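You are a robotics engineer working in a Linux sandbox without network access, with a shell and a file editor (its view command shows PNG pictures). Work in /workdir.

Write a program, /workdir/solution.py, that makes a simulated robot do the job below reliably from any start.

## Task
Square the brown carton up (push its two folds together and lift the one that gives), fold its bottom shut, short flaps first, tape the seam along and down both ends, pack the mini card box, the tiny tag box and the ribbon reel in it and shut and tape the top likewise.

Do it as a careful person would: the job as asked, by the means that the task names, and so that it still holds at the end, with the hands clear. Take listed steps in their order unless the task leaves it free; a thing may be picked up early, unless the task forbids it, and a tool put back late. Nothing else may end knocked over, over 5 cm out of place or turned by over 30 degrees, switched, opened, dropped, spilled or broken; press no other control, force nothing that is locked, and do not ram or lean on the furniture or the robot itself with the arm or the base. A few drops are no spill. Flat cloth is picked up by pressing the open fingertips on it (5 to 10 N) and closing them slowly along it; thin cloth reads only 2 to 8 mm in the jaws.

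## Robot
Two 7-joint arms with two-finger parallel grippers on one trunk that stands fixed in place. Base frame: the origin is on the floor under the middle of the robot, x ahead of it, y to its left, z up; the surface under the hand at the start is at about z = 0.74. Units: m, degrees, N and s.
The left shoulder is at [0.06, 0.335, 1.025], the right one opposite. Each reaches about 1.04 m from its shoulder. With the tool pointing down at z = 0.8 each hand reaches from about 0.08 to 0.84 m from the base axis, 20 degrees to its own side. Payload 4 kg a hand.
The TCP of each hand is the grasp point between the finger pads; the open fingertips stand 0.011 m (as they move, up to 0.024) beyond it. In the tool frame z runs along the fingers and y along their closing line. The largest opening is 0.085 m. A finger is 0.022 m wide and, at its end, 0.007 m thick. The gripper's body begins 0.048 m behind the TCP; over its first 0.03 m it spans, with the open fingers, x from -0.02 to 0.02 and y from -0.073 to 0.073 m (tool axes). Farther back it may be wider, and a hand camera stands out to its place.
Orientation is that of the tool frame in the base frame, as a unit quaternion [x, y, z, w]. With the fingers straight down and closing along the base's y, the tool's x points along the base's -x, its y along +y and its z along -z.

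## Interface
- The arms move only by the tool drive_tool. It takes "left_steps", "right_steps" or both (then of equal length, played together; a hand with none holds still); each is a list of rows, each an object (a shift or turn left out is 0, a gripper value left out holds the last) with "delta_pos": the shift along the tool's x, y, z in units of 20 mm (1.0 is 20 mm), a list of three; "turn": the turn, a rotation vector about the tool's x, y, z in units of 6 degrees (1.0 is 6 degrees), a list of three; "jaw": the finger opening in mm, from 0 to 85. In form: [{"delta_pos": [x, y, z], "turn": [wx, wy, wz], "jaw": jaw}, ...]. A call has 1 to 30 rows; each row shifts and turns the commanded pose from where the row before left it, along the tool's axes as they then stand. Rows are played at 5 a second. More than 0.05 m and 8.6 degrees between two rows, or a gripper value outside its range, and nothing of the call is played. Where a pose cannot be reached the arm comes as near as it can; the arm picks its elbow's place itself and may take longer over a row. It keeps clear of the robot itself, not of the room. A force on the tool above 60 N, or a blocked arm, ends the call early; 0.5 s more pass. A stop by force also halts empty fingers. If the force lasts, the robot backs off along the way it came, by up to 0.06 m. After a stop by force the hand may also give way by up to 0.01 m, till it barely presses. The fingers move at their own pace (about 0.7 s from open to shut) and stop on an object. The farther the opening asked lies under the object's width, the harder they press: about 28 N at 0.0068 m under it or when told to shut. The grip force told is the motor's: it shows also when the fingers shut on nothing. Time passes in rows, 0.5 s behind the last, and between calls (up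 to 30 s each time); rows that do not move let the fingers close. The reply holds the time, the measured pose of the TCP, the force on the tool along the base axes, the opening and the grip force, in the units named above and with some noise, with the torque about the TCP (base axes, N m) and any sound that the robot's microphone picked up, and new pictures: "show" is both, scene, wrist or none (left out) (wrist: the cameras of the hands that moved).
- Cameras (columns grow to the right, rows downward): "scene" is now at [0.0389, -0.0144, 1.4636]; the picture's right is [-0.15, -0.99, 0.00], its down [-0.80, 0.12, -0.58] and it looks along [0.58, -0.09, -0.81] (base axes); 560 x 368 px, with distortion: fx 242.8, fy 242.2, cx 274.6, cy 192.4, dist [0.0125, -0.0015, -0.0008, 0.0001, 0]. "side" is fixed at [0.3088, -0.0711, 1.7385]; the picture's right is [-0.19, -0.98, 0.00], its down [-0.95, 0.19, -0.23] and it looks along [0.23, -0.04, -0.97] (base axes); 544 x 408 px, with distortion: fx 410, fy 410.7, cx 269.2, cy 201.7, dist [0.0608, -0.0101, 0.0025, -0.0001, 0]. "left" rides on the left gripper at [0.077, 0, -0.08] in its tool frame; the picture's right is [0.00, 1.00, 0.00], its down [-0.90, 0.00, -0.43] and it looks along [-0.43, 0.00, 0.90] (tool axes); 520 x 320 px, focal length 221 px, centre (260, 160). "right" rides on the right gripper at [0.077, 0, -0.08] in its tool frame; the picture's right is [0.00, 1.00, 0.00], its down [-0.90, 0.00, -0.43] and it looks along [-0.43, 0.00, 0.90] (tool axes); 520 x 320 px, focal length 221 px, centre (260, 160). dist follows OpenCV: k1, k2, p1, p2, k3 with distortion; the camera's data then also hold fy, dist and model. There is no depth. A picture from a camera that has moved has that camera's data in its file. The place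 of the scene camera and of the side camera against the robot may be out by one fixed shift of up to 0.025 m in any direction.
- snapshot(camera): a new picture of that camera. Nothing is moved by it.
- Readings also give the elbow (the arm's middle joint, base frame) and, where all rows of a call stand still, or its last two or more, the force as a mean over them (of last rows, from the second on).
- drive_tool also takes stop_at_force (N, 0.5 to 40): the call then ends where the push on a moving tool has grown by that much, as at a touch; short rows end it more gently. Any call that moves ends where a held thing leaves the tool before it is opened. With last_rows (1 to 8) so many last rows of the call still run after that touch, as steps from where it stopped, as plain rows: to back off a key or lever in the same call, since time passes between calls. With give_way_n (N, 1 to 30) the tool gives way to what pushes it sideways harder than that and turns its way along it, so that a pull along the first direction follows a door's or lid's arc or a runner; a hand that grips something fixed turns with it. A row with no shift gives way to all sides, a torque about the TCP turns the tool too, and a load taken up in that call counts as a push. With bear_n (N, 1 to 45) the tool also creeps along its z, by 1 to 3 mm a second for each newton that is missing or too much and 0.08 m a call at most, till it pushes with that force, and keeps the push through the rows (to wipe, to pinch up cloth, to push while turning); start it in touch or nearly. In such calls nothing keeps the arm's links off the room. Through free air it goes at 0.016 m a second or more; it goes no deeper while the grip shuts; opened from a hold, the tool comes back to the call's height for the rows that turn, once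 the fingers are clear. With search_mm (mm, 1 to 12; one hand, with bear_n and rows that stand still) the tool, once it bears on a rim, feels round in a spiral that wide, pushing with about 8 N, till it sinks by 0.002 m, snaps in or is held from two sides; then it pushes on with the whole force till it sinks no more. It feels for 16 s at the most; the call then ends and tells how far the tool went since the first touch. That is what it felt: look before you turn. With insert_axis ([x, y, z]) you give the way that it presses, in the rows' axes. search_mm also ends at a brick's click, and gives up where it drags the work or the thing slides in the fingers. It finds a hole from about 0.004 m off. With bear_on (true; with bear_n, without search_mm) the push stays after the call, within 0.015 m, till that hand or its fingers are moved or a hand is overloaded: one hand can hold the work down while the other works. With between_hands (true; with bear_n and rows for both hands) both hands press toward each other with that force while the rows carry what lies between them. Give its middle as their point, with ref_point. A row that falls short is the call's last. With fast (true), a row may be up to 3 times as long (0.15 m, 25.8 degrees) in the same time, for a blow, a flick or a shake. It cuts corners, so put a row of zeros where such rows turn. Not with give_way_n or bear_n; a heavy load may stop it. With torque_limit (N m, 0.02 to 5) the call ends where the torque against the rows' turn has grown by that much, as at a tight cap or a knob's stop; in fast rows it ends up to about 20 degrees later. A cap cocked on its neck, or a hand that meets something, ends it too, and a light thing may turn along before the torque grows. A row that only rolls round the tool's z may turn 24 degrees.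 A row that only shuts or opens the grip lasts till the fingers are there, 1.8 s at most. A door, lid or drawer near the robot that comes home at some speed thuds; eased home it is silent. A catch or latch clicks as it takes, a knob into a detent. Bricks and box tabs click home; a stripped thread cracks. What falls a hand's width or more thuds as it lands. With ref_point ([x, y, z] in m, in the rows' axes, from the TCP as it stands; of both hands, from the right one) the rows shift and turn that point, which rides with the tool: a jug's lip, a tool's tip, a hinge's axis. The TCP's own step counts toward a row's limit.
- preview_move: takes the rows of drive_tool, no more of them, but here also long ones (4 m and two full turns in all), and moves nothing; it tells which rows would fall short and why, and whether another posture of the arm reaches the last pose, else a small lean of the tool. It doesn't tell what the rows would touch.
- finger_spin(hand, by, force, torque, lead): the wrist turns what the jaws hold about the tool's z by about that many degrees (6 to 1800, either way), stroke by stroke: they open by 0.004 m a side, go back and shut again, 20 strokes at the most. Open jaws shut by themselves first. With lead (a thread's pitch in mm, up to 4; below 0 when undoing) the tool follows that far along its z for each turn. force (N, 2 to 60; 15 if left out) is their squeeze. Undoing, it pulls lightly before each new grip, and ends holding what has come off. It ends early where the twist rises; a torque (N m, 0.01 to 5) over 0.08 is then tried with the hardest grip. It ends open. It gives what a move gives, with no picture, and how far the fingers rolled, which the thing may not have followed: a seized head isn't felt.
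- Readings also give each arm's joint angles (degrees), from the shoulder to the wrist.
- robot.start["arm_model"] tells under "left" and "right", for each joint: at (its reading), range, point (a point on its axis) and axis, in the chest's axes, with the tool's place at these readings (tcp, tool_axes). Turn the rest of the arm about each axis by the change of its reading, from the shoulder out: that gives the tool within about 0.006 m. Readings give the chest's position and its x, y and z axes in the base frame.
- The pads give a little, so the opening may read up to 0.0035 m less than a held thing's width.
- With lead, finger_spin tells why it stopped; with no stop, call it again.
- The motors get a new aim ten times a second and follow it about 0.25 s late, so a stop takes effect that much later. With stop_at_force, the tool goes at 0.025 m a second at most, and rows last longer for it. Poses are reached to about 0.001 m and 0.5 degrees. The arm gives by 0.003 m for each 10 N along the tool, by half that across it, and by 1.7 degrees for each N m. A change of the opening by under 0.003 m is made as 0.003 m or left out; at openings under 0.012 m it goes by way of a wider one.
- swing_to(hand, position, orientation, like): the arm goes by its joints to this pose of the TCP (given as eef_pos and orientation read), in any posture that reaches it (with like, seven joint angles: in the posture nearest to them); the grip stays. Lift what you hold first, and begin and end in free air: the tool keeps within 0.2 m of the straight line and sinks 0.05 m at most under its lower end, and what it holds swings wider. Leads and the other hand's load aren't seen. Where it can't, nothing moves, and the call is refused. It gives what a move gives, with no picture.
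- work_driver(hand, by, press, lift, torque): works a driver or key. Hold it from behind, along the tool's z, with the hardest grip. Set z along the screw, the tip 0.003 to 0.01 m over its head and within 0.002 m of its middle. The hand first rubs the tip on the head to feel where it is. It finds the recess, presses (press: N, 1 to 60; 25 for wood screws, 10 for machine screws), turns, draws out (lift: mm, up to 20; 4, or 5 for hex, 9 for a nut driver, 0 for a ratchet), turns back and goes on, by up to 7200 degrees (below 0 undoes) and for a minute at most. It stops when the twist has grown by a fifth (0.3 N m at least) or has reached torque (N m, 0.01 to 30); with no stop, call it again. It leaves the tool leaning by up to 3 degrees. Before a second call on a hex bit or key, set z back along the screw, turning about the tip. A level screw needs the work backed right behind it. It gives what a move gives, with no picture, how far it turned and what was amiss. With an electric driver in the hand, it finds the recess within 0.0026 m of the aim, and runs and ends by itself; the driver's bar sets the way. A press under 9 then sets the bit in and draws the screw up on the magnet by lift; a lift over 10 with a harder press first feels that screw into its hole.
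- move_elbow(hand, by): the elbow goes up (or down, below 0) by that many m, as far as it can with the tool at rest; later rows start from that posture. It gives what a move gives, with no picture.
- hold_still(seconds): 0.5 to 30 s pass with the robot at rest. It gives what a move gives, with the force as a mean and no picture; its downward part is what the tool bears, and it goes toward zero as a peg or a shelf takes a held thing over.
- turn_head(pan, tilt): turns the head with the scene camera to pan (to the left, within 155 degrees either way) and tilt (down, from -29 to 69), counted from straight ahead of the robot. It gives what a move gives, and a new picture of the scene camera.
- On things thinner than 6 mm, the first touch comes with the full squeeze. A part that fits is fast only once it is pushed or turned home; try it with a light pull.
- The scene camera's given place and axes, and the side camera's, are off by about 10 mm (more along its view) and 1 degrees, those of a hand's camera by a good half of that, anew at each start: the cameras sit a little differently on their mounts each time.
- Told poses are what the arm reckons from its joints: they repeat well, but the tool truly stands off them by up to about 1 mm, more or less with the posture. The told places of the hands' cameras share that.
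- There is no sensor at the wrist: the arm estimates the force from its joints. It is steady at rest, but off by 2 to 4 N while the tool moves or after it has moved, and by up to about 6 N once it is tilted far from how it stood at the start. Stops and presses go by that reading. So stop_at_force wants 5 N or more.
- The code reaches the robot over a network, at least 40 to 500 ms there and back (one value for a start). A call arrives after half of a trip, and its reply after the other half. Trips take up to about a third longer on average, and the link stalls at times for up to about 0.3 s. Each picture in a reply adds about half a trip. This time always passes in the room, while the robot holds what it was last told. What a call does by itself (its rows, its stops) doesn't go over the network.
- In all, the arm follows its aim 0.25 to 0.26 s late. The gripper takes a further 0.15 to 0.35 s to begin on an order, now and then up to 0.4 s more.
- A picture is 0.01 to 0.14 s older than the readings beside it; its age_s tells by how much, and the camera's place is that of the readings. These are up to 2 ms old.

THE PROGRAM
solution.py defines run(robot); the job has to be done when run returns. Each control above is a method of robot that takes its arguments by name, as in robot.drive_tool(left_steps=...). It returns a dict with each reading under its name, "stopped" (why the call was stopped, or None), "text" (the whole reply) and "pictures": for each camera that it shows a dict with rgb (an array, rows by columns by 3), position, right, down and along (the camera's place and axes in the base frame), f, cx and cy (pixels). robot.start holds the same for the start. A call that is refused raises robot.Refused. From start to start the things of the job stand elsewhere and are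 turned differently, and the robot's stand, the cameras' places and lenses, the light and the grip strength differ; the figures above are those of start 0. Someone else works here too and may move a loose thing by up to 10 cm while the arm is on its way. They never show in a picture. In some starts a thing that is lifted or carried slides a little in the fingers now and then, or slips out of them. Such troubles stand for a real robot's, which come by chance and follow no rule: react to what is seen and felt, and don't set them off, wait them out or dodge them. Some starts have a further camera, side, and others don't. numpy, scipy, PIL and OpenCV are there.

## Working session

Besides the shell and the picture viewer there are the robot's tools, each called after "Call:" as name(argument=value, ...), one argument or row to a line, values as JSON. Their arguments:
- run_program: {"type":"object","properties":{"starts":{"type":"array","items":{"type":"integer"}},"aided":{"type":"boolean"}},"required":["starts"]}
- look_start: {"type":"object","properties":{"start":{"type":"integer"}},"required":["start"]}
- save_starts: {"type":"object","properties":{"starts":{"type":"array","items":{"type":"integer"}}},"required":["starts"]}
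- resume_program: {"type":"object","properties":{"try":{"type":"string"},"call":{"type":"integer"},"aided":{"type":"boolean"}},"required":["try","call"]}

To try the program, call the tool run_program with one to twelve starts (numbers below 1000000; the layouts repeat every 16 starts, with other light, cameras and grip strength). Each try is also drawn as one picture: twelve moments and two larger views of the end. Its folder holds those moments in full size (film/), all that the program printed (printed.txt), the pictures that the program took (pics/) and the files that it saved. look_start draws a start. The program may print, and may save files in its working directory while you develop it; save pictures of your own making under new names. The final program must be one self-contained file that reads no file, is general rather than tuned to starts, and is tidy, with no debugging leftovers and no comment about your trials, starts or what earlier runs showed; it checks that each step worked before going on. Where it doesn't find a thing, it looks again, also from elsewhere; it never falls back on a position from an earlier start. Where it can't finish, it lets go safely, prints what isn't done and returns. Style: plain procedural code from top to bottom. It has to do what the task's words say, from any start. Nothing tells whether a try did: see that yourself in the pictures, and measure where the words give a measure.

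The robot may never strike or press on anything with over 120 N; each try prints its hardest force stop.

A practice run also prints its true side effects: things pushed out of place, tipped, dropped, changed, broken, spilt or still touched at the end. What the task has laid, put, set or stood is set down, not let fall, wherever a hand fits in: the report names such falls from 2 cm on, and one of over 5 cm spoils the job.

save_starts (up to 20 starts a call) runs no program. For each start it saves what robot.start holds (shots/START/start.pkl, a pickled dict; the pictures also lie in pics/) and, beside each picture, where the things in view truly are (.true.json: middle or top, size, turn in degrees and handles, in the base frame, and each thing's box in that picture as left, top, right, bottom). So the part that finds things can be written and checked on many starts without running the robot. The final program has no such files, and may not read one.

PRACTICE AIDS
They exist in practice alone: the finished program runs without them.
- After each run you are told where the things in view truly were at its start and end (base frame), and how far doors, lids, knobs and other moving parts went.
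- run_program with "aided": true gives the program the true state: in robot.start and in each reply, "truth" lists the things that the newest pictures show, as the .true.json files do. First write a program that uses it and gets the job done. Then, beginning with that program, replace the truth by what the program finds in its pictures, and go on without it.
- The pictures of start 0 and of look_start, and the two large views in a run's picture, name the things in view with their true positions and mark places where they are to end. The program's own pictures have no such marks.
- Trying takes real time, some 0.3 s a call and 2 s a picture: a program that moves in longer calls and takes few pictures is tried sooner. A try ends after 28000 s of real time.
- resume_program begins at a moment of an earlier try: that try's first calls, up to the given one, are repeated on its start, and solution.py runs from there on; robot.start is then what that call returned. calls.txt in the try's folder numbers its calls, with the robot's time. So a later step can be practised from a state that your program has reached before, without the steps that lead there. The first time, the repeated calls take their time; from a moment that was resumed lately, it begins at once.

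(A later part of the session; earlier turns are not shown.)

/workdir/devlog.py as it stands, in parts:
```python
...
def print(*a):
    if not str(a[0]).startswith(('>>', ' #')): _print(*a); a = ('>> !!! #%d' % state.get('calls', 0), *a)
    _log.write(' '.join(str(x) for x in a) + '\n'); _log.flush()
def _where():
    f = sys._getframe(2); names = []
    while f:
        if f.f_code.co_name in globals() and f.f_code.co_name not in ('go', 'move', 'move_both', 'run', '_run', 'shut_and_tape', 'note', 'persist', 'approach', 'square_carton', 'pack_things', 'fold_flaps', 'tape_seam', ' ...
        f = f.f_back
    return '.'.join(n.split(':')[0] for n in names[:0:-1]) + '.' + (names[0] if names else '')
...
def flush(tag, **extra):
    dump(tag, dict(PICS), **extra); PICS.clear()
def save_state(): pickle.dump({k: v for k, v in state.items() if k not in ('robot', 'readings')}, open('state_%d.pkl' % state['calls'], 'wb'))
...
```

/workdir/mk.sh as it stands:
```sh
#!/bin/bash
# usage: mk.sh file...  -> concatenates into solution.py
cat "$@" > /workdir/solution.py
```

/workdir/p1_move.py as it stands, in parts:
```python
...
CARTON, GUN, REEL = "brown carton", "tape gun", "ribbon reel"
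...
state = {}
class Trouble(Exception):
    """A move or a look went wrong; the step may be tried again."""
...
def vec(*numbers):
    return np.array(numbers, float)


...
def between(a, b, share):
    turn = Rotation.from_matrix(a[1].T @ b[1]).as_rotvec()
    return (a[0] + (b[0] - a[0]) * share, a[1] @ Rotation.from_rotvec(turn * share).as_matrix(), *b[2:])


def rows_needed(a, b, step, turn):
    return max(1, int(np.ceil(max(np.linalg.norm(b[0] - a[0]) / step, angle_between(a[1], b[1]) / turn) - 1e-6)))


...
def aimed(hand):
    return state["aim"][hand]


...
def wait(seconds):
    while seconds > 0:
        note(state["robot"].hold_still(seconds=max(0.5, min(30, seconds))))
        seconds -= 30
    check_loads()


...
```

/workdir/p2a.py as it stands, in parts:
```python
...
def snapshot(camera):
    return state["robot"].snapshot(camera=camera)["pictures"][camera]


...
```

```bash
cd /workdir && cat g2.py; cat g8.py; cat g1.py; cat g4.py; cat vdev.py; cat lg.sh
```

```text
from g1 import *
from multiprocessing import Pool
cv2.setNumThreads(1)
def one(run):
    load_state(run); state['lifted']={GUN}; state['things']={}
    out=[]
    for d in load(run):
        if d['tag']=='held':
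            if 'right' not in d['pics']: continue
            views_of(d,[]); globals()['snapshot']=lambda c:d['pics'][c]
            S=[]; 
            import builtins
            g=gun_in_hand.__globals__; g['snapshot']=lambda c:d['pics'][c]; o=g['support']
            g['support']=lambda *a:(S.append(o(*a)),S[-1])[1]
            h=gun_in_hand(); g['support']=o
            f=d['found']
            out.append('held #%d s%.2f %s'%(d['call'],S[-1],h and f and ((h['grip']-f['grip'])*1000).round().astype(int).tolist()+[round(h['slant']-f['slant'])]))
        if d['tag']=='gun' and 'right' in d['pics']:
            vs=views_of(d); vs=[v for v in vs if v['camera'] in('scene','right')]
            t0=time.time(); t=locate_thing(GUN,vs); tr=d['truth']['red tape gun']
            out.append('gun #%d %s %.1fs was %s: %s'%(d['call'],''.join(v['camera'][0] for v in vs),time.time()-t0,d['found'] is not None,t and 'm%.2f s%.2f e%s y%.0f/%.0f rest %s tilt %.0f'%(t['match'],support(thing_shape(t),vs),((thing_pose(t)[0]-tr['centre'])*1000).round(),t['yaw'],tr['yaw'],np.round(t['rest']),tr.get('tilt',0))))
    return run+'\n  '+'\n  '.join(out[:16])
if __name__=='__main__':
    for l in Pool(2).imap(one,['050_start%s'%s for s in sys.argv[1:]]): print(l,flush=True)
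from g1 import *
I=[]
run='052_start4'; load_state(run)
for d in [d for d in load(run) if d['tag']=='gun' and d['call'] in(202,216,222)]:
    vs=views_of(d,('scene','right')); tr=d['truth']['red tape gun']; print(d['call'],[v['camera'] for v in vs],tr['centre'],tr['yaw'],tr['tilt'],tr['handles'])
    for g in spot_fallen_gun(vs,free_cells(GUN)):
        t=sharpened(g,vs,15); print('  ',g['rest'],'m%.2f'%g['match'],g['centre'][:2].round(3),g['yaw'],'->',t['centre'][:2].round(3),round(t['yaw']),np.round(evidence(thing_shape(t),vs)))
    t={'name':GUN,'centre':at_height(tr['centre'],0),'yaw':tr['yaw'],'rest':(-90,48.5)}; print('   true',np.round(evidence(thing_shape(t),vs)), free_cells(GUN)[tuple(np.round((t['centre']-GRID[0,0])[:2]/CELL).astype(int))])
    I+=[overlay(v,[thing_shape(t)],1.2) for v in vs]
mont(I[:4],2)
from vdev import *
import glob
def load_state(run):
    f=max(glob.glob(f'runs/{run}/state_*.pkl'),key=lambda s:int(s.split('_')[-1][:-4])); st=pickle.load(open(f,'rb')); state.update(st); state['mounts']['side']=np.zeros(6)
def tgun(d):
    g=d['truth']['red tape gun']; c=vec(*g['centre']); hd=vec(*g['handles'][0])-c
    from scipy.optimize import least_squares
    best=None
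    for r0 in Rotation.random(30,random_state=1):
        def res(x):
            G=Rotation.from_rotvec(x).as_matrix()
            return np.r_[(G@vec(-.0928,-.017,0)-hd)/.0005,(np.degrees(np.arccos(G[2,2]))-g['tilt'])/.4,wrapped(np.degrees(np.arctan2(G[1,0],G[0,0]))-g['yaw'])/.4*np.hypot(G[0,0],G[1,0])]
        s=least_squares(res,r0.as_rotvec())
        if best is None or s.cost<best.cost: best=s
    return c,Rotation.from_rotvec(best.x).as_matrix()
if __name__=='__main__':
    I=[]
    for s in (15,2):
        run=f'050_start{s}'; load_state(run)
        g=[r for r in load(run) if r['tag']=='gun' and r.get('found') is None]
        c,G=tgun(g[0]); print(c,G.round(3))
        for d in g[:6]:
            v=views_of(d,['right'])[0]
            # rectified picture on the plate's plane
            y,x=np.mgrid[90:-90:-.5,-170:170:.5]/1000
            P=c+np.dstack([x,y,0*x-.029])@G.T
            if (camera_pose(v)[0]-c)@G[:,2]<-.05:
                im=cv2.remap(v['rgb'],project(v,P).astype(np.float32),None,cv2.INTER_CUBIC)
                for k in range(-160,170,20): cv2.line(im,((k+170)*2,0),((k+170)*2,360),(0,255,0) if k else (255,255,0),1) if k%40==0 else None
                for k in range(-80,90,40): cv2.line(im,(0,(90-k)*2),(680,(90-k)*2),(0,255,0) if k else (255,255,0),1)
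                I.append(im)
    mont(I[:6],2)
from dd import *
import sys
I=[]
for s in sys.argv[2:]:
    D=load('%s_start%s'%(sys.argv[1],s)); d=[d for d in D if d['tag']=='drop'][0]
    im=d['pics']['scene']['rgb'][90:300,170:450].copy(); cv2.putText(im,s,(3,14),0,.5,(255,255,0)); I.append(im)
mont(I,4,scale=1.4)
# offline harness for the vision code
import sys, pickle, json, time
import numpy as np
np.set_printoptions(precision=4, suppress=True, linewidth=200)
from dd import load, RUNS, mont
for f in ('p1_move.py','p2a.py','p2b.py','p3_job.py','devarm.py'): exec(compile(open(f).read(),f,'exec'))
state.update(things={},loads={},box={'centre':vec(0,0,0),'yaw':0})
load_arms(ARM0)
def reset(): state['mounts']={c:np.zeros(6) for c in ('left','right','scene','side')}
reset()
_post={}
def views_of(d, cams=None, **kw):
    r={}
    for h,(p,R,g) in d['hands'].items():
        q=d.get('joints',{}).get(h)
        if q is None:
            k=(h,tuple(p.round(2)),tuple(R.round(1).ravel()))
            if k not in _post:
                f=postures(h,(p,R)); _post[k]=max(f,key=lambda q:q[5]>0) if f else vec(*ARM0['arm_model'][h]['at'])
            q=_post[k]
        r.update({h+'_eef_pos':p,h+'_orientation':Rotation.from_matrix(R).as_quat(),h+'_finger_gap':g/1000,h+'_joint angles':q})
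    state['readings']=r
    return [prepared(c,p,**kw) for c,p in d['pics'].items() if cams is None or c in cams]
def overlay(view, shapes, scale=2, crop=None, mask=True, mounts=None):
    im=view['rgb'].copy()
    if mask: im[~view['open']]=(im[~view['open']]*.6+(0,0,90)).astype(np.uint8)
    im=cv2.resize(im,None,fx=scale,fy=scale,interpolation=cv2.INTER_CUBIC); allp=[]
    for shape,col in zip(shapes,((0,255,0),(255,0,255),(0,255,255))):
        p=edge_pixels(view,corners_of(shape),*visible_edges(shape,view,4),mounts)[0]; allp.append(p)
        for x,y in (p+.5)*scale-.5:
            if abs(x)<5e3 and abs(y)<5e3: cv2.circle(im,(int(x*4),int(y*4)),3,col,-1,cv2.LINE_AA,2)
    if crop=='auto':
        p=np.vstack(allp); lo=(p.min(0)-12).clip(0); hi=p.max(0)+12; crop=(*lo,*hi)
    if crop is not None: l,t,r,b=[int(c*scale) for c in crop]; im=im[t:b,l:r]
    return im
def tthing(d,n): t=d['truth'][n]; return {'centre':at_height(t['centre'],0),'yaw':t['yaw']}
def tflat(d):
    c=tthing(d,'brown carton'); return {'stand':'lying','centre':c['centre']+.0675*heading(c['yaw']),'yaw':c['yaw'],'angle':2.0}
def tflaps(d,b):
    key='bottom flap' if b['stand']=='inverted' else 'top flap'; F=[t for n,t in d['truth'].items() if key in n]
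    out=[]
    for a,r in((0,.095),(180,.095),(-90,.0675),(90,.0675)):
        p=b['centre']+r*heading(b['yaw']+a); t=min(F,key=lambda t:np.linalg.norm((t['pivot']-p)[:2]))
        out.append(t['now'])
    return np.array(out)
def start_of(r): return r[4:]
MOUNTS=pickle.load(open('tmp/mounts.pkl','rb'))
def use(r): state['mounts']={**state['mounts'],**MOUNTS[r[4:]]}
def clean(b): return {k:b[k] for k in('stand','centre','yaw','angle','flaps') if k in b}
def shot(s):
    st=pickle.load(open(f'shots/{s}/start.pkl','rb')); T={}
    for c in ('left','right','side','scene'):
        try: T.update({t['name']:t for t in json.load(open(f'shots/{s}/pics/000_{c}.true.json'))['things']})
        except FileNotFoundError: pass
    return {'tag':'start','pics':st['pictures'],'truth':T,'joints':{h:vec(*st[h+'_joint angles']) for h in HANDS},
      'hands':{h:(vec(*st[h+'_eef_pos']),Rotation.from_quat(st[h+'_orientation']).as_matrix(),85.3) for h in HANDS}}
SHOTS=list(range(16))+list(range(200,220))
SURVEYS=['030_start0','030_start10','030_start12']+['038_start%d'%s for s in(101,102,103,104,105,110,115)]+['043_start106']
def survey_dump(s): return shot(s) if isinstance(s,int) else [d for d in load(s) if d['tag']=='survey'][0]
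try: SV=pickle.load(open('tmp/surveys.pkl','rb'))
except FileNotFoundError: SV={}
def use(r):
    s=SV[r[4:]]; state.update(mounts=dict(s['mounts']),wood=s['wood'],room=s['room'],things=dict(s['things']))
#!/bin/bash
# lg.sh N regex [run]: tail of a run's log, shortened
d=${3:+/workdir/runs/$3/}; d=${d:-$(ls -d /workdir/runs/*/ | tail -1)}
grep -E "${2:->>|Trouble|Error}" ${d}log.txt | tail -${1:-20} | sed -E 's/stage\.//; s/\.reach:[0-9]*/>/; s/ q \[.*//; s/  +/ /g; s/\[ /[/g; s/>> TEXT //' | cut -c1-170
```

```bash
cd /workdir && export OMP_NUM_THREADS=1 OPENBLAS_NUM_THREADS=1 && time timeout 560 python3 g2.py 15 2 10 3 2>&1 | cut -c1-150; python3 g8.py | cut -c1-150
```

```text
050_start15
  gun #285 r 2.2s was True: m0.73 s0.42 e[ 1. -1.  0.] y352/-8 rest [0. 0.] tilt 0
  gun #314 r 4.1s was False: m0.97 s0.37 e[-1.  1.  0.] y14/15 rest [179.  -4.] tilt 176
  gun #320 sr 5.6s was False: None
  gun #322 r 5.3s was False: m0.95 s0.39 e[-1. -0.  0.] y14/15 rest [178.  -4.] tilt 176
  gun #324 r 5.0s was False: m0.73 s0.36 e[1. 1. 1.] y15/15 rest [181.  -4.] tilt 176
  gun #328 r 5.4s was False: None
  gun #330 r 4.4s was False: m0.86 s0.39 e[1. 2. 2.] y15/15 rest [185.  -5.] tilt 176
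  gun #337 r 4.4s was False: m0.98 s0.39 e[-0. -0.  0.] y14/15 rest [179.  -4.] tilt 176
  gun #342 sr 6.0s was False: m0.77 s0.35 e[1. 1. 1.] y15/15 rest [182.  -5.] tilt 176
  gun #344 r 3.7s was False: m0.95 s0.39 e[-1. -1.  0.] y14/15 rest [178.  -4.] tilt 176
  gun #347 r 4.4s was False: m0.73 s0.36 e[1. 1. 1.] y15/15 rest [181.  -4.] tilt 176
  gun #349 r 3.9s was False: None
  gun #351 r 4.4s was False: m0.86 s0.41 e[1. 1. 1.] y15/15 rest [183.  -5.] tilt 176
  gun #359 r 4.4s was False: m0.97 s0.38 e[ 0. -0.  0.] y14/15 rest [179.  -5.] tilt 176
  gun #364 sr 5.9s was False: m0.76 s0.36 e[1. 1. 1.] y15/15 rest [182.  -5.] tilt 176
  gun #366 r 3.6s was False: m0.96 s0.39 e[-1. -0.  0.] y14/15 rest [178.  -4.] tilt 176
050_start2
  gun #177 r 1.7s was True: m0.76 s0.40 e[ 1. -1.  0.] y16/16 rest [0. 0.] tilt 0
  held #188 s0.34 [0, 0, 1, 0]
  gun #206 r 1.8s was True: m0.80 s0.39 e[ 2. -0.  0.] y16/16 rest [0. 0.] tilt 0
  gun #228 r 1.7s was True: m0.75 s0.40 e[ 2. -1.  0.] y16/16 rest [0. 0.] tilt 0
  held #239 s0.35 [0, 0, 1, 0]
  held #249 s0.34 [0, 0, 1, 0]
  held #263 s0.33 [0, 0, 1, 0]
  gun #280 r 4.3s was False: m0.60 s0.26 e[2. 1. 0.] y202/-158 rest [-91.  49.] tilt 90
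  gun #285 sr 5.0s was False: m0.78 s0.24 e[ 1. -1.  0.] y203/-158 rest [-89.  49.] tilt 90
  gun #287 r 4.6s was False: None
  gun #289 r 4.4s was False: None
  gun #291 r 4.6s was False: None
  gun #293 r 4.1s was False: None
  gun #300 r 4.2s was False: m0.59 s0.28 e[1. 0. 0.] y202/-158 rest [-90.  50.] tilt 90
  gun #306 sr 5.7s was False: m0.78 s0.23 e[ 1. -1.  0.] y203/-158 rest [-89.  49.] tilt 90
  gun #308 r 4.6s was False: None
050_start10
  gun #314 r 1.7s was True: m0.74 s0.38 e[ 2. -1.  0.] y13/13 rest [0. 0.] tilt 0
  gun #329 r 1.5s was True: m0.76 s0.40 e[ 2. -1.  0.] y23/22 rest [0. 0.] tilt 0
  held #340 s0.35 [0, 0, 0, 0]
  gun #357 r 1.6s was True: m0.72 s0.39 e[ 2. -1.  0.] y14/13 rest [0. 0.] tilt 0
  gun #385 r 1.3s was True: m0.73 s0.40 e[ 1. -1.  0.] y14/13 rest [0. 0.] tilt 0
  held #396 s0.34 [0, 0, 1, 0]
  held #405 s0.34 [0, 0, 1, 0]
  held #418 s0.34 [0, 0, 1, 0]
  gun #435 r 1.3s was True: m0.71 s0.38 e[ 2. -0.  0.] y14/13 rest [0. 0.] tilt 0
  gun #613 r 1.6s was True: m0.71 s0.39 e[ 2. -0.  0.] y14/13 rest [0. 0.] tilt 0
  held #625 s0.32 [0, 0, 0, 0]
  held #636 s0.33 [0, 0, 1, 0]
  held #651 s0.32 [0, 0, 1, 0]
  gun #669 r 1.6s was True: m0.69 s0.39 e[ 1. -0.  0.] y14/14 rest [0. 0.] tilt 0
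050_start3
  gun #251 r 1.7s was True: m0.71 s0.40 e[0. 0. 0.] y1/0 rest [0. 0.] tilt 0
  held #261 s0.36 [0, 0, 1, 0]
  gun #279 r 1.4s was True: m0.72 s0.40 e[0. 2. 0.] y1/1 rest [0. 0.] tilt 0
  gun #287 r 1.3s was True: m0.72 s0.40 e[1. 2. 0.] y1/1 rest [0. 0.] tilt 0
  held #297 s0.37 [0, 0, 1, 0]
  gun #314 r 1.7s was True: m0.73 s0.38 e[-1.  1.  0.] y2/1 rest [0. 0.] tilt 0
  gun #336 r 1.7s was True: m0.72 s0.40 e[0. 1. 0.] y2/1 rest [0. 0.] tilt 0
  held #348 s0.36 [0, 0, 1, 0]
  held #358 s0.39 [0, 0, 1, 0]
  held #370 s0.39 [0, 0, 0, 0]
  gun #389 r 1.7s was True: m0.71 s0.39 e[1. 2. 0.] y2/1 rest [0. 0.] tilt 0
  gun #571 r 1.7s was True: m0.72 s0.40 e[0. 2. 0.] y2/1 rest [0. 0.] tilt 0
  held #581 s0.36 [0, 0, 1, 0]
  held #592 s0.38 [0, 0, 1, 0]
  held #604 s0.41 [0, 0, 0, 0]
  gun #622 r 1.7s was True: m0.68 s0.38 e[1. 1. 0.] y3/2 rest [0. 0.] tilt 0
202 ['scene', 'right'] [0.713, -0.268, 0.819] -175.0 90 [[0.786, -0.262, 0.88]]
   (180, -4) m0.52 [ 0.728 -0.272] 205 -> [ 0.705 -0.29 ] 195 [ 10. 211.]
   (-90, 48.5) m0.64 [ 0.704 -0.276] 205 -> [ 0.717 -0.266] 187 [ 41. 260.]
   (-90, -21.6) m0.58 [ 0.728 -0.248] 190 -> [ 0.706 -0.266] 186 [ 42. 217.]
   (90, -7) m0.66 [ 0.708 -0.272] 190 -> [ 0.721 -0.264] 186 [ 55. 202.]
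   (-90, 25) m0.83 [ 0.704 -0.26 ] 180 -> [ 0.713 -0.267] 184 [ 63. 234.]
   (-45, 0) m0.70 [ 0.728 -0.256] 160 -> [ 0.719 -0.252] 172 [ 14. 285.]
   (45, 0) m0.66 [ 0.716 -0.252] 175 -> [ 0.718 -0.233] 190 [ 14. 254.]
   (-45, 35) m0.79 [ 0.7   -0.252] 170 -> [ 0.718 -0.281] 186 [ 34. 293.]
   (-135, 35) m0.80 [ 0.696 -0.28 ] 205 -> [ 0.679 -0.272] 198 [ 16. 259.]
   (0, 35) m0.63 [ 0.644 -0.24 ] 155 -> [ 0.664 -0.251] 143 [ 12. 301.]
   true [ 34. 265.] True
216 ['right'] [0.739, -0.265, 0.809] -174.0 90 [[0.828, -0.255, 0.841]]
   (180, -4) m0.77 [ 0.732 -0.284] 205 -> [ 0.735 -0.288] 190 [ 12. 150.]
   (-90, 48.5) m0.69 [ 0.712 -0.276] 195 -> [ 0.728 -0.265] 186 [ 47. 127.]
   (-90, -21.6) m0.90 [ 0.732 -0.268] 190 -> [ 0.74  -0.259] 188 [ 61. 172.]
   (90, -7) m0.77 [ 0.732 -0.252] 185 -> [ 0.739 -0.266] 185 [ 35. 109.]
   (-90, 25) m0.77 [ 0.68 -0.28] 195 -> [ 0.714 -0.264] 185 [ 62. 195.]
   (-45, 0) m0.87 [ 0.72  -0.252] 170 -> [ 0.727 -0.277] 186 [ 13. 205.]
   (45, 0) m0.85 [ 0.732 -0.248] 175 -> [ 0.748 -0.263] 180 [ 14. 171.]
   (-45, 35) m0.77 [ 0.716 -0.252] 165 -> [ 0.737 -0.275] 180 [ 17. 200.]
   (-135, 35) m0.72 [ 0.716 -0.276] 210 -> [ 0.719 -0.281] 195 [  8. 170.]
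   (0, 35) m0.67 [ 0.648 -0.244] 160 -> [ 0.665 -0.241] 170 [ 14. 211.]
   true [ 29. 122.] False
222 ['scene', 'right'] [0.739, -0.265, 0.809] -174.0 90 [[0.828, -0.255, 0.841]]
   (180, -4) m0.48 [ 0.732 -0.276] 205 -> [ 0.722 -0.252] 187 [ 22. 192.]
   (-90, 48.5) m0.54 [ 0.696 -0.248] 205 -> [ 0.717 -0.267] 182 [ 35. 238.]
   (-90, -21.6) m0.53 [ 0.728 -0.248] 190 -> [ 0.741 -0.262] 187 [ 52. 205.]
   (90, -7) m0.61 [ 0.724 -0.268] 190 -> [ 0.738 -0.262] 186 [ 61. 211.]
   (-90, 25) m0.66 [ 0.712 -0.256] 185 -> [ 0.734 -0.265] 184 [ 55. 225.]
   (-45, 0) m0.81 [ 0.732 -0.26 ] 175 -> [ 0.726 -0.281] 189 [ 44. 294.]
   (45, 0) m0.71 [ 0.732 -0.252] 170 -> [ 0.718 -0.271] 185 [ 25. 260.]
   (-45, 35) m0.62 [ 0.672 -0.248] 185 -> [ 0.675 -0.254] 186 [ 25. 310.]
   (-135, 35) m0.56 [ 0.716 -0.308] 240 -> [ 0.714 -0.32 ] 231 [ 10. 247.]
   (0, 35) m0.58 [ 0.648 -0.236] 180 -> [ 0.675 -0.259] 179 [ 28. 314.]
   true [ 18. 241.] False
real	2m56.980s
user	5m18.868s
sys	0m2.494s
```

```bash
cd /workdir && cat > devdrop.py <<'EOF'


# ================= dev: forced drops
LAYOUTS = [[0.538, -0.52], [0.539, -0.456], [0.462, -0.389], [0.511, -0.479], [0.448, -0.507], [0.552, -0.499], [0.612, -0.534], [0.411, -0.478], [0.497, -0.329], [0.559, -0.508], [0.402, -0.506], [0.571, -0.515], [0.557, -0.462], [0.534, -0.513], [0.51, -0.546], [0.485, -0.491]]

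_go2 = go; TODO = []
def layout(): return int(np.argmin(np.linalg.norm(np.array(LAYOUTS) - FIRST[0][:2], axis=1)))
FIRST = []
def go(ways, **kw):
    hand = list(ways)[0]
    if not FIRST: FIRST.append(vec(*TRUTH['red tape gun']['centre'])); TODO.extend(PLAN.get(layout(), [])); print('>> layout', layout(), TODO)
    long = np.linalg.norm(ways[hand][-1][0] - aimed(hand)[0]) > 0.08
    if len(ways) == 1 and hand in state['loads'] and long and kw.get('step', .04) >= .025 and 'withdraw' not in _where():
        w = _where()
        kind = ('leave' if 'take_gun' in w else 'back' if 'put_gun_back' in w else ('return' if kw.get('turn') == 6 else 'go') if 'lay_tape' in w
                else state['loads'][hand][0].split()[0] if 'pack' in w else '')
        hit = [t for t in TODO if t[0] == kind and (hand == 'left' or t == TODO[0])]
        if hit:
            TODO.remove(hit[0]); share = hit[0][1]
            way = ways[hand]
            rows = [between(a, b, (i + 1) / n) for a, b in zip([aimed(hand)] + way, way) for n in [rows_needed(a, b, kw.get('step', .04), kw.get('turn', 8))] for i in range(n)]
            n = max(1, int(share * len(rows))); name = state['loads'].pop(hand)[0]
            _go2({hand: rows[:n] + [(*r[:2], 85 if hand == 'left' else 45) for r in (rows + rows[-1:] * 2)[n:n + 2]]}, **kw)
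            wait(1.5); snapshot('scene'); snapshot(hand); flush('drop')
            t = TRUTH['red tape gun' if name == GUN else name]
            print('>> DROP #%d' % state['calls'], kind, share, aimed(hand)[0].round(3), '->', t['centre'], 'y%.0f t%.0f' % (t['yaw'], t.get('tilt', 0)))
            save_state()
            raise Trouble('forced drop')
    return _go2(ways, **kw)
_pack_things = pack_things
def pack_things():
    _pack_things()
    if PLAN.get(layout()): raise Trouble('end of the test')
_turn_gun = turn_gun
def turn_gun(gun, box):
    save_state(); print('>> #%d turn_gun' % state['calls'], gun['centre'][:2].round(3), round(gun['yaw']), np.round(gun['rest']))
    r = _turn_gun(gun, box); g = state['things'][GUN]; print('>> turned', r, g['centre'][:2].round(3), round(g['yaw'])); return r
PLAN = {0: [('leave', .5), ('back', .6), ('mini', .45)], 1: [('leave', .9), ('back', .3), ('tiny', .5)], 3: [('go', .25), ('back', .8), ('ribbon', .5)],
        4: [('leave', .3), ('go', .1), ('mini', .65)], 5: [('leave', .7), ('return', .7), ('tiny', .3)], 6: [('leave', .15), ('return', .9), ('ribbon', .35)],
        7: [('go', .4), ('back', .45), ('tiny', .7)], 8: [('leave', .6), ('back', .1), ('mini', .2)], 9: [('leave', .8), ('back', .55), ('ribbon', .65)]}
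EOF
./mk.sh p1_move.py p2a.py p2b.py p3_job.py devlog.py devdrop.py && python3 -c "
import ast;ast.parse(open('solution.py').read());print('ok')"; mkdir -p old/ctx13a; cp p1_move.py p2a.py p2b.py p3_job.py old/ctx13a/
```

```text
ok
```

Call:
run_program(
  starts=[0,1,2,3,4,5,6,7,8,9,10,15],
  aided=true,
)

```text
start 0: the program ran to its end; ended at 1315 s after 459 calls; force stops 0; side effects: none; picture: runs/053_start0/film.png
truly, at the start (base frame, m): brown carton middle [0.481, -0.077, 0.742], turned -83.0 degrees; mini card box middle [0.633, 0.079, 0.756], turned 9.0 degrees; brown carton inside top [0.442, -0.082, 0.811], turned -83.0 degrees; tiny tag box middle [0.503, 0.1, 0.754], turned 144.0 degrees; ribbon reel middle [0.764, 0.078, 0.753], turned -167.0 degrees; brown carton back top flap middle [0.576, -0.202, 0.75], turned to 0.0 degrees (shut 90.0, open 0.0); brown carton back wall middle [0.497, -0.211, 0.75], turned to 178.0 degrees (shut 90.0, open 0.0); brown carton back bottom flap middle [0.417, -0.221, 0.75], turned to 0.0 degrees (shut 90.0, open 0.0); red tape gun middle [0.538, -0.52, 0.769], turned 5.0 degrees; brown carton front top flap middle [0.56, -0.068, 0.742], turned to 0.0 degrees (shut 90.0, open 0.0); brown carton left top flap middle [0.553, -0.041, 0.748], turned to 0.0 degrees (shut 90.0, open 0.0); brown carton left wall middle [0.478, -0.05, 0.748], turned to 2.0 degrees (shut 90.0, open 0.0); brown carton front bottom flap middle [0.401, -0.087, 0.742], turned to 0.0 degrees (shut 90.0, open 0.0); carton leaflet middle [0.878, -0.221, 0.873], turned -81.0 degrees; brown carton left bottom flap middle [0.402, -0.059, 0.748], turned to 0.0 degrees (shut 90.0, open 0.0)
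truly, at the end (base frame, m): brown carton middle [0.462, -0.139, 0.787], turned 24.0 degrees; mini card box middle [0.555, -0.182, 0.763], turned -65.0 degrees; brown carton inside top [0.49, -0.203, 0.748], turned 24.0 degrees; tiny tag box middle [0.435, -0.236, 0.761], turned 118.0 degrees; ribbon reel middle [0.494, -0.21, 0.758], turned 175.0 degrees; red tape gun middle [0.541, -0.52, 0.769], turned 5.0 degrees; brown carton left top flap middle [0.404, -0.241, 0.864], turned to -0.0 degrees (shut 90.0, open 0.0); brown carton back top flap middle [0.53, -0.277, 0.864], turned to -25.8 degrees (shut 90.0, open 0.0)
truly, parts that move: brown carton back top flap turns from 90 (shut) to 0 (open) degrees: 0 at the start, -51.3 to 3.7 on the way, -25.8 at the end; brown carton back wall turns from 90 (shut) to 0 (open) degrees: 178 at the start, 45 to 178 on the way, 92.6 at the end; brown carton back bottom flap turns from 90 (shut) to 0 (open) degrees: 0 at the start, -1.4 to 90.4 on the way, 90 at the end; brown carton front top flap turns from 90 (shut) to 0 (open) degrees: 0 at the start, -44.9 to 3.1 on the way, -22.1 at the end; brown carton left top flap turns from 90 (shut) to 0 (open) degrees: 0 at the start, 0 to 0 on the way, -0 at the end; brown carton left wall turns from 90 (shut) to 0 (open) degrees: 2 at the start, 2 to 135 on the way, 87.4 at the end; brown carton front bottom flap turns from 90 (shut) to 0 (open) degrees: 0 at the start, -1.5 to 90.4 on the way, 90.3 at the end; brown carton left bottom flap turns from 90 (shut) to 0 (open) degrees: 0 at the start, 0 to 145.7 on the way, 89.9 at the end
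tape_seam: forced drop
tape_seam: forced drop
pack: forced drop
Given up: end of the test. Not done: pack the three things, shut and tape its top.

start 1: the program ran to its end; ended at 1632 s after 494 calls; force stops 0; side effects: order tags on the floor; order tags was dropped, not set down; picture: runs/053_start1/film.png
truly, at the start (base frame, m): brown carton middle [0.572, -0.017, 0.742], turned -87.0 degrees; mini card box middle [0.491, 0.163, 0.756], turned 138.0 degrees; brown carton inside top [0.532, -0.019, 0.811], turned -87.0 degrees; tiny tag box middle [0.384, 0.0, 0.754], turned 97.0 degrees; ribbon reel middle [0.677, 0.122, 0.753], turned 163.0 degrees; brown carton back bottom flap middle [0.499, -0.156, 0.75], turned to 0.0 degrees (shut 90.0, open 0.0); brown carton back wall middle [0.579, -0.152, 0.75], turned to 178.0 degrees (shut 90.0, open 0.0); brown carton back top flap middle [0.659, -0.147, 0.75], turned to 0.0 degrees (shut 90.0, open 0.0); brown carton left bottom flap middle [0.494, 0.007, 0.748], turned to 0.0 degrees (shut 90.0, open 0.0); brown carton front bottom flap middle [0.492, -0.021, 0.742], turned to 0.0 degrees (shut 90.0, open 0.0); brown carton left wall middle [0.57, 0.011, 0.748], turned to 2.0 degrees (shut 90.0, open 0.0); brown carton left top flap middle [0.647, 0.015, 0.748], turned to 0.0 degrees (shut 90.0, open 0.0); brown carton front top flap middle [0.652, -0.013, 0.742], turned to 0.0 degrees (shut 90.0, open 0.0); red tape gun middle [0.539, -0.456, 0.769], turned -25.0 degrees; carton leaflet middle [0.872, -0.04, 0.873], turned -103.0 degrees
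truly, at the end (base frame, m): brown carton middle [0.459, -0.149, 0.787], turned 24.0 degrees; mini card box middle [0.545, -0.195, 0.763], turned 116.0 degrees; brown carton inside top [0.488, -0.212, 0.748], turned 24.0 degrees; tiny tag box middle [0.309, -0.141, 0.014], turned -20.0 degrees; ribbon reel middle [0.677, 0.122, 0.753], turned 163.0 degrees; red tape gun middle [0.541, -0.46, 0.769], turned -24.0 degrees; brown carton left top flap middle [0.402, -0.251, 0.864], turned to -0.0 degrees (shut 90.0, open 0.0); brown carton back top flap middle [0.528, -0.287, 0.864], turned to -25.4 degrees (shut 90.0, open 0.0)
truly, parts that move: brown carton back bottom flap turns from 90 (shut) to 0 (open) degrees: 0 at the start, -1.5 to 90.4 on the way, 90 at the end; brown carton back wall turns from 90 (shut) to 0 (open) degrees: 178 at the start, 45 to 178 on the way, 92.8 at the end; brown carton back top flap turns from 90 (shut) to 0 (open) degrees: 0 at the start, -49.6 to 3.5 on the way, -25.4 at the end; brown carton left bottom flap turns from 90 (shut) to 0 (open) degrees: 0 at the start, 0 to 150.9 on the way, 89.9 at the end; brown carton front bottom flap turns from 90 (shut) to 0 (open) degrees: 0 at the start, -1.5 to 90.4 on the way, 90.3 at the end; brown carton left wall turns from 90 (shut) to 0 (open) degrees: 2 at the start, 2 to 135 on the way, 87.2 at the end; brown carton left top flap turns from 90 (shut) to 0 (open) degrees: 0 at the start, 0 to 0 on the way, -0 at the end; brown carton front top flap turns from 90 (shut) to 0 (open) degrees: 0 at the start, -45.1 to 3 on the way, -21.9 at the end
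tape_seam: forced drop
tape_seam: forced drop
pack: forced drop
pack: the tiny tag box is nowhere to be seen
pack: the tiny tag box is nowhere to be seen
pack: the tiny tag box is nowhere to be seen
pack: the tiny tag box is nowhere to be seen
Given up: pack failed 5 times. Not done: pack the three things, shut and tape its top.

start 2: the program ran to its end; ended at 1342 s after 443 calls; force stops 0; side effects: none; picture: runs/053_start2/film.png
truly, at the start (base frame, m): brown carton middle [0.425, -0.061, 0.742], turned -102.0 degrees; mini card box middle [0.477, 0.156, 0.756], turned -95.0 degrees; brown carton inside top [0.387, -0.053, 0.811], turned -102.0 degrees; tiny tag box middle [0.382, 0.114, 0.754], turned 128.0 degrees; ribbon reel middle [0.593, 0.057, 0.753], turned -128.0 degrees; brown carton back top flap middle [0.477, -0.209, 0.75], turned to 0.0 degrees (shut 90.0, open 0.0); brown carton back wall middle [0.398, -0.193, 0.75], turned to 178.0 degrees (shut 90.0, open 0.0); brown carton front top flap middle [0.504, -0.077, 0.742], turned to 0.0 degrees (shut 90.0, open 0.0); brown carton left top flap middle [0.506, -0.049, 0.748], turned to 0.0 degrees (shut 90.0, open 0.0); brown carton left wall middle [0.431, -0.034, 0.748], turned to 2.0 degrees (shut 90.0, open 0.0); red tape gun middle [0.462, -0.389, 0.769], turned 16.0 degrees; brown carton back bottom flap middle [0.32, -0.177, 0.75], turned to 0.0 degrees (shut 90.0, open 0.0); carton leaflet middle [0.793, -0.14, 0.873], turned -88.0 degrees; brown carton front bottom flap middle [0.347, -0.045, 0.742], turned to 0.0 degrees (shut 90.0, open 0.0); brown carton left bottom flap middle [0.356, -0.018, 0.748], turned to 0.0 degrees (shut 90.0, open 0.0)
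truly, at the end (base frame, m): brown carton middle [0.455, -0.116, 0.787], turned 28.0 degrees; mini card box middle [0.548, -0.153, 0.763], turned -62.0 degrees; brown carton inside top [0.488, -0.178, 0.748], turned 28.0 degrees; tiny tag box middle [0.434, -0.215, 0.761], turned 118.0 degrees; ribbon reel middle [0.491, -0.187, 0.756], turned -145.0 degrees; red tape gun middle [0.475, -0.39, 0.769], turned 18.0 degrees
truly, parts that move: brown carton back top flap turns from 90 (shut) to 0 (open) degrees: 0 at the start, -51.7 to 90.4 on the way, 90.2 at the end; brown carton back wall turns from 90 (shut) to 0 (open) degrees: 178 at the start, 45 to 178 on the way, 90.5 at the end; brown carton front top flap turns from 90 (shut) to 0 (open) degrees: 0 at the start, -44.1 to 90.4 on the way, 90.4 at the end; brown carton left top flap turns from 90 (shut) to 0 (open) degrees: 0 at the start, 0 to 140.9 on the way, 90 at the end; brown carton left wall turns from 90 (shut) to 0 (open) degrees: 2 at the start, 2 to 135 on the way, 89.5 at the end; brown carton back bottom flap turns from 90 (shut) to 0 (open) degrees: 0 at the start, -0.3 to 90.4 on the way, 90 at the end; brown carton front bottom flap turns from 90 (shut) to 0 (open) degrees: 0 at the start, -1.5 to 90.4 on the way, 90 at the end; brown carton left bottom flap turns from 90 (shut) to 0 (open) degrees: 0 at the start, 0 to 139.6 on the way, 89.7 at the end

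start 3: the program ran to its end; ended at 1560 s after 564 calls; force stops 0; side effects: none; picture: runs/053_start3/film.png
truly, at the start (base frame, m): brown carton middle [0.522, -0.14, 0.742], turned -103.0 degrees; mini card box middle [0.583, 0.125, 0.756], turned -124.0 degrees; brown carton inside top [0.483, -0.132, 0.811], turned -103.0 degrees; tiny tag box middle [0.589, 0.014, 0.754], turned 173.0 degrees; ribbon reel middle [0.68, 0.147, 0.753], turned 22.0 degrees; brown carton back bottom flap middle [0.414, -0.254, 0.75], turned to 0.0 degrees (shut 90.0, open 0.0); brown carton back wall middle [0.492, -0.272, 0.75], turned to 178.0 degrees (shut 90.0, open 0.0); brown carton front bottom flap middle [0.444, -0.122, 0.742], turned to 0.0 degrees (shut 90.0, open 0.0); brown carton left bottom flap middle [0.454, -0.096, 0.748], turned to 0.0 degrees (shut 90.0, open 0.0); brown carton left wall middle [0.528, -0.113, 0.748], turned to 2.0 degrees (shut 90.0, open 0.0); brown carton back top flap middle [0.57, -0.29, 0.75], turned to 0.0 degrees (shut 90.0, open 0.0); brown carton left top flap middle [0.602, -0.13, 0.748], turned to 0.0 degrees (shut 90.0, open 0.0); brown carton front top flap middle [0.6, -0.158, 0.742], turned to 0.0 degrees (shut 90.0, open 0.0); red tape gun middle [0.511, -0.479, 0.769], turned 0.0 degrees
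truly, at the end (base frame, m): brown carton middle [0.412, -0.187, 0.787], turned 38.0 degrees; mini card box middle [0.514, -0.205, 0.763], turned -50.0 degrees; brown carton inside top [0.454, -0.242, 0.748], turned 38.0 degrees; tiny tag box middle [0.429, -0.272, 0.761], turned -51.0 degrees; ribbon reel middle [0.464, -0.243, 0.771], turned 124.0 degrees; brown carton left top flap middle [0.38, -0.3, 0.864], turned to -0.1 degrees (shut 90.0, open 0.0); red tape gun middle [0.509, -0.479, 0.769], turned 0.0 degrees; brown carton back top flap middle [0.51, -0.305, 0.864], turned to -26.1 degrees (shut 90.0, open 0.0); brown carton left wall middle [0.38, -0.3, 0.787], turned to 87.9 degrees (shut 90.0, open 0.0)
truly, parts that move: brown carton back bottom flap turns from 90 (shut) to 0 (open) degrees: 0 at the start, -1.5 to 90.4 on the way, 90 at the end; brown carton back wall turns from 90 (shut) to 0 (open) degrees: 178 at the start, 45 to 178 on the way, 92.1 at the end; brown carton front bottom flap turns from 90 (shut) to 0 (open) degrees: 0 at the start, -1.5 to 90.4 on the way, 90.2 at the end; brown carton left bottom flap turns from 90 (shut) to 0 (open) degrees: 0 at the start, 0 to 149 on the way, 89.9 at the end; brown carton left wall turns from 90 (shut) to 0 (open) degrees: 2 at the start, 2 to 135 on the way, 87.9 at the end; brown carton back top flap turns from 90 (shut) to 0 (open) degrees: 0 at the start, -52.1 to 3 on the way, -26.1 at the end; brown carton left top flap turns from 90 (shut) to 0 (open) degrees: 0 at the start, -0.1 to 0 on the way, -0.1 at the end; brown carton front top flap turns from 90 (shut) to 0 (open) degrees: 0 at the start, -44.2 to 3.2 on the way, -21.6 at the end
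tape_seam: forced drop
tape_seam: forced drop
pack: forced drop
pack: the ribbon reel has slipped out of the fingers
pack: the carton has been moved
Given up: end of the test. Not done: pack the three things, shut and tape its top.

start 4: the program ran to its end; ended at 1313 s after 457 calls; force stops 0; side effects: none; picture: runs/053_start4/film.png
truly, at the start (base frame, m): brown carton middle [0.496, -0.151, 0.742], turned -90.0 degrees; mini card box middle [0.635, 0.071, 0.756], turned 21.0 degrees; brown carton inside top [0.456, -0.151, 0.811], turned -90.0 degrees; tiny tag box middle [0.327, 0.001, 0.754], turned -179.0 degrees; ribbon reel middle [0.493, 0.04, 0.753], turned -120.0 degrees; brown carton back wall middle [0.496, -0.286, 0.75], turned to 178.0 degrees (shut 90.0, open 0.0); brown carton back bottom flap middle [0.416, -0.286, 0.75], turned to 0.0 degrees (shut 90.0, open 0.0); brown carton back top flap middle [0.576, -0.286, 0.75], turned to 0.0 degrees (shut 90.0, open 0.0); brown carton front bottom flap middle [0.416, -0.151, 0.742], turned to 0.0 degrees (shut 90.0, open 0.0); brown carton left wall middle [0.496, -0.123, 0.748], turned to 2.0 degrees (shut 90.0, open 0.0); brown carton left bottom flap middle [0.419, -0.123, 0.748], turned to 0.0 degrees (shut 90.0, open 0.0); brown carton front top flap middle [0.576, -0.151, 0.742], turned to 0.0 degrees (shut 90.0, open 0.0); red tape gun middle [0.448, -0.507, 0.769], turned 23.0 degrees; brown carton left top flap middle [0.572, -0.123, 0.748], turned to 0.0 degrees (shut 90.0, open 0.0); carton leaflet middle [0.823, -0.16, 0.873], turned -88.0 degrees
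truly, at the end (base frame, m): brown carton middle [0.469, -0.136, 0.787], turned 22.0 degrees; mini card box middle [0.557, -0.183, 0.763], turned 110.0 degrees; brown carton inside top [0.495, -0.2, 0.748], turned 22.0 degrees; tiny tag box middle [0.442, -0.233, 0.761], turned -66.0 degrees; ribbon reel middle [0.498, -0.209, 0.757], turned -142.0 degrees; red tape gun middle [0.451, -0.505, 0.769], turned 24.0 degrees; brown carton back top flap middle [0.528, -0.278, 0.864], turned to -25.6 degrees (shut 90.0, open 0.0); brown carton left top flap middle [0.406, -0.237, 0.864], turned to -0.0 degrees (shut 90.0, open 0.0)
truly, parts that move: brown carton back wall turns from 90 (shut) to 0 (open) degrees: 178 at the start, 45 to 178 on the way, 90.1 at the end; brown carton back bottom flap turns from 90 (shut) to 0 (open) degrees: 0 at the start, -1 to 90.4 on the way, 90 at the end; brown carton back top flap turns from 90 (shut) to 0 (open) degrees: 0 at the start, -51.1 to 2.9 on the way, -25.6 at the end; brown carton front bottom flap turns from 90 (shut) to 0 (open) degrees: 0 at the start, -1.5 to 90.4 on the way, 90.3 at the end; brown carton left wall turns from 90 (shut) to 0 (open) degrees: 2 at the start, 2 to 135 on the way, 89.9 at the end; brown carton left bottom flap turns from 90 (shut) to 0 (open) degrees: 0 at the start, 0 to 139.5 on the way, 89.9 at the end; brown carton front top flap turns from 90 (shut) to 0 (open) degrees: 0 at the start, -44.9 to 2.9 on the way, -22.2 at the end; brown carton left top flap turns from 90 (shut) to 0 (open) degrees: 0 at the start, 0 to 0 on the way, -0 at the end
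tape_seam: forced drop
tape_seam: forced drop
pack: forced drop
Given up: end of the test. Not done: pack the three things, shut and tape its top.

start 5: the program ran to its end; ended at 927 s after 277 calls; force stops 0; side effects: none; picture: runs/053_start5/film.png
truly, at the start (base frame, m): brown carton middle [0.559, -0.2, 0.742], turned -96.0 degrees; mini card box middle [0.574, 0.035, 0.756], turned 119.0 degrees; brown carton inside top [0.519, -0.195, 0.811], turned -96.0 degrees; tiny tag box middle [0.694, 0.056, 0.754], turned -52.0 degrees; ribbon reel middle [0.376, -0.049, 0.753], turned -87.0 degrees; brown carton back bottom flap middle [0.465, -0.325, 0.75], turned to 0.0 degrees (shut 90.0, open 0.0); brown carton back wall middle [0.545, -0.334, 0.75], turned to 178.0 degrees (shut 90.0, open 0.0); brown carton front bottom flap middle [0.479, -0.191, 0.742], turned to 0.0 degrees (shut 90.0, open 0.0); brown carton left bottom flap middle [0.486, -0.164, 0.748], turned to 0.0 degrees (shut 90.0, open 0.0); brown carton left wall middle [0.562, -0.172, 0.748], turned to 2.0 degrees (shut 90.0, open 0.0); brown carton back top flap middle [0.624, -0.342, 0.75], turned to 0.0 degrees (shut 90.0, open 0.0); brown carton front top flap middle [0.638, -0.208, 0.742], turned to 0.0 degrees (shut 90.0, open 0.0); brown carton left top flap middle [0.637, -0.18, 0.748], turned to 0.0 degrees (shut 90.0, open 0.0); red tape gun middle [0.552, -0.499, 0.769], turned -16.0 degrees
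truly, at the end (base frame, m): brown carton middle [0.465, -0.132, 0.854], turned -159.0 degrees; mini card box middle [0.574, 0.035, 0.756], turned 119.0 degrees; brown carton inside top [0.49, -0.197, 0.894], turned -159.0 degrees; tiny tag box middle [0.694, 0.056, 0.754], turned -52.0 degrees; ribbon reel middle [0.376, -0.049, 0.753], turned -87.0 degrees; red tape gun middle [0.552, -0.497, 0.827], turned -13.0 degrees; brown carton back bottom flap middle [0.499, -0.238, 0.92], turned to 53.2 degrees (shut 90.0, open 0.0); brown carton right bottom flap middle [0.429, -0.222, 0.895], turned to 91.0 degrees (shut 90.0, open 0.0); brown carton back wall middle [0.508, -0.264, 0.854], turned to 92.9 degrees (shut 90.0, open 0.0); brown carton right wall middle [0.396, -0.233, 0.854], turned to 87.1 degrees (shut 90.0, open 0.0)
truly, parts that move: brown carton back bottom flap turns from 90 (shut) to 0 (open) degrees: 0 at the start, -1.4 to 90.4 on the way, 53.2 at the end; brown carton back wall turns from 90 (shut) to 0 (open) degrees: 178 at the start, 45 to 178 on the way, 92.9 at the end; brown carton front bottom flap turns from 90 (shut) to 0 (open) degrees: 0 at the start, -1.5 to 89.4 on the way, 52.5 at the end; brown carton left bottom flap turns from 90 (shut) to 0 (open) degrees: 0 at the start, 0 to 148.1 on the way, 89.6 at the end; brown carton left wall turns from 90 (shut) to 0 (open) degrees: 2 at the start, 2 to 135 on the way, 87.1 at the end; brown carton back top flap turns from 90 (shut) to 0 (open) degrees: 0 at the start, -0.5 to 2.1 on the way, 1.8 at the end; brown carton front top flap turns from 90 (shut) to 0 (open) degrees: 0 at the start, 0 to 3.6 on the way, 1.3 at the end; brown carton left top flap turns from 90 (shut) to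 0 (open) degrees: 0 at the start, 0 to 0 on the way, -0 at the end
tape_seam: forced drop
tape_seam: the fingers didn't close on the tape gun
tape_seam: the fingers didn't close on the tape gun
tape_seam: the fingers didn't close on the tape gun
tape_seam: the fingers didn't close on the tape gun
Given up: tape_seam failed 5 times. Not done: shut and tape its bottom, pack the three things, shut and tape its top.

start 6: the program ran to its end; ended at 1156 s after 365 calls; force stops 0; side effects: none; picture: runs/053_start6/film.png
truly, at the start (base frame, m): brown carton middle [0.523, -0.221, 0.742], turned -106.0 degrees; mini card box middle [0.501, 0.018, 0.756], turned 145.0 degrees; brown carton inside top [0.485, -0.21, 0.811], turned -106.0 degrees; tiny tag box middle [0.38, -0.046, 0.754], turned 50.0 degrees; ribbon reel middle [0.638, -0.084, 0.753], turned 81.0 degrees; brown carton back wall middle [0.486, -0.35, 0.75], turned to 178.0 degrees (shut 90.0, open 0.0); brown carton back top flap middle [0.563, -0.372, 0.75], turned to 0.0 degrees (shut 90.0, open 0.0); brown carton back bottom flap middle [0.409, -0.329, 0.75], turned to 0.0 degrees (shut 90.0, open 0.0); brown carton front top flap middle [0.6, -0.243, 0.742], turned to 0.0 degrees (shut 90.0, open 0.0); red tape gun middle [0.612, -0.534, 0.769], turned -2.0 degrees; brown carton left wall middle [0.531, -0.194, 0.748], turned to 2.0 degrees (shut 90.0, open 0.0); brown carton front bottom flap middle [0.446, -0.199, 0.742], turned to 0.0 degrees (shut 90.0, open 0.0); brown carton left top flap middle [0.604, -0.215, 0.748], turned to 0.0 degrees (shut 90.0, open 0.0); brown carton left bottom flap middle [0.457, -0.173, 0.748], turned to 0.0 degrees (shut 90.0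, open 0.0); carton leaflet middle [0.868, -0.227, 0.873], turned -80.0 degrees
truly, at the end (base frame, m): brown carton middle [0.461, -0.138, 0.854], turned -155.0 degrees; mini card box middle [0.501, 0.018, 0.756], turned 145.0 degrees; brown carton inside top [0.49, -0.201, 0.894], turned -155.0 degrees; tiny tag box middle [0.38, -0.046, 0.754], turned 50.0 degrees; ribbon reel middle [0.638, -0.084, 0.753], turned 81.0 degrees; red tape gun middle [0.434, -0.437, 0.769], turned -149.0 degrees; brown carton right bottom flap middle [0.432, -0.228, 0.89], turned to 99.6 degrees (shut 90.0, open 0.0); brown carton right wall middle [0.401, -0.242, 0.854], turned to 89.0 degrees (shut 90.0, open 0.0); brown carton back bottom flap middle [0.503, -0.234, 0.9], turned to 90.2 degrees (shut 90.0, open 0.0); brown carton back wall middle [0.517, -0.265, 0.854], turned to 91.0 degrees (shut 90.0, open 0.0)
truly, parts that move: brown carton back wall turns from 90 (shut) to 0 (open) degrees: 178 at the start, 45 to 178 on the way, 91 at the end; brown carton back top flap turns from 90 (shut) to 0 (open) degrees: 0 at the start, -0.7 to 3.2 on the way, -0.7 at the end; brown carton back bottom flap turns from 90 (shut) to 0 (open) degrees: 0 at the start, -0.4 to 90.4 on the way, 90.2 at the end; brown carton front top flap turns from 90 (shut) to 0 (open) degrees: 0 at the start, -1.4 to 3.2 on the way, 1.5 at the end; brown carton left wall turns from 90 (shut) to 0 (open) degrees: 2 at the start, 2 to 135 on the way, 89 at the end; brown carton front bottom flap turns from 90 (shut) to 0 (open) degrees: 0 at the start, -1.5 to 90.4 on the way, 90.4 at the end; brown carton left top flap turns from 90 (shut) to 0 (open) degrees: 0 at the start, 0 to 0 on the way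, -0 at the end; brown carton left bottom flap turns from 90 (shut) to 0 (open) degrees: 0 at the start, 0 to 137.8 on the way, 90 at the end
tape_seam: forced drop
tape_seam: the fingers didn't close on the tape gun
tape_seam: the tape gun has slipped out of the fingers
tape_seam: the fingers didn't close on the tape gun
tape_seam: forced drop
Given up: tape_seam failed 5 times. Not done: shut and tape its bottom, pack the three things, shut and tape its top.

start 7: the program ran to its end; ended at 927 s after 265 calls; force stops 0; side effects: none; picture: runs/053_start7/film.png
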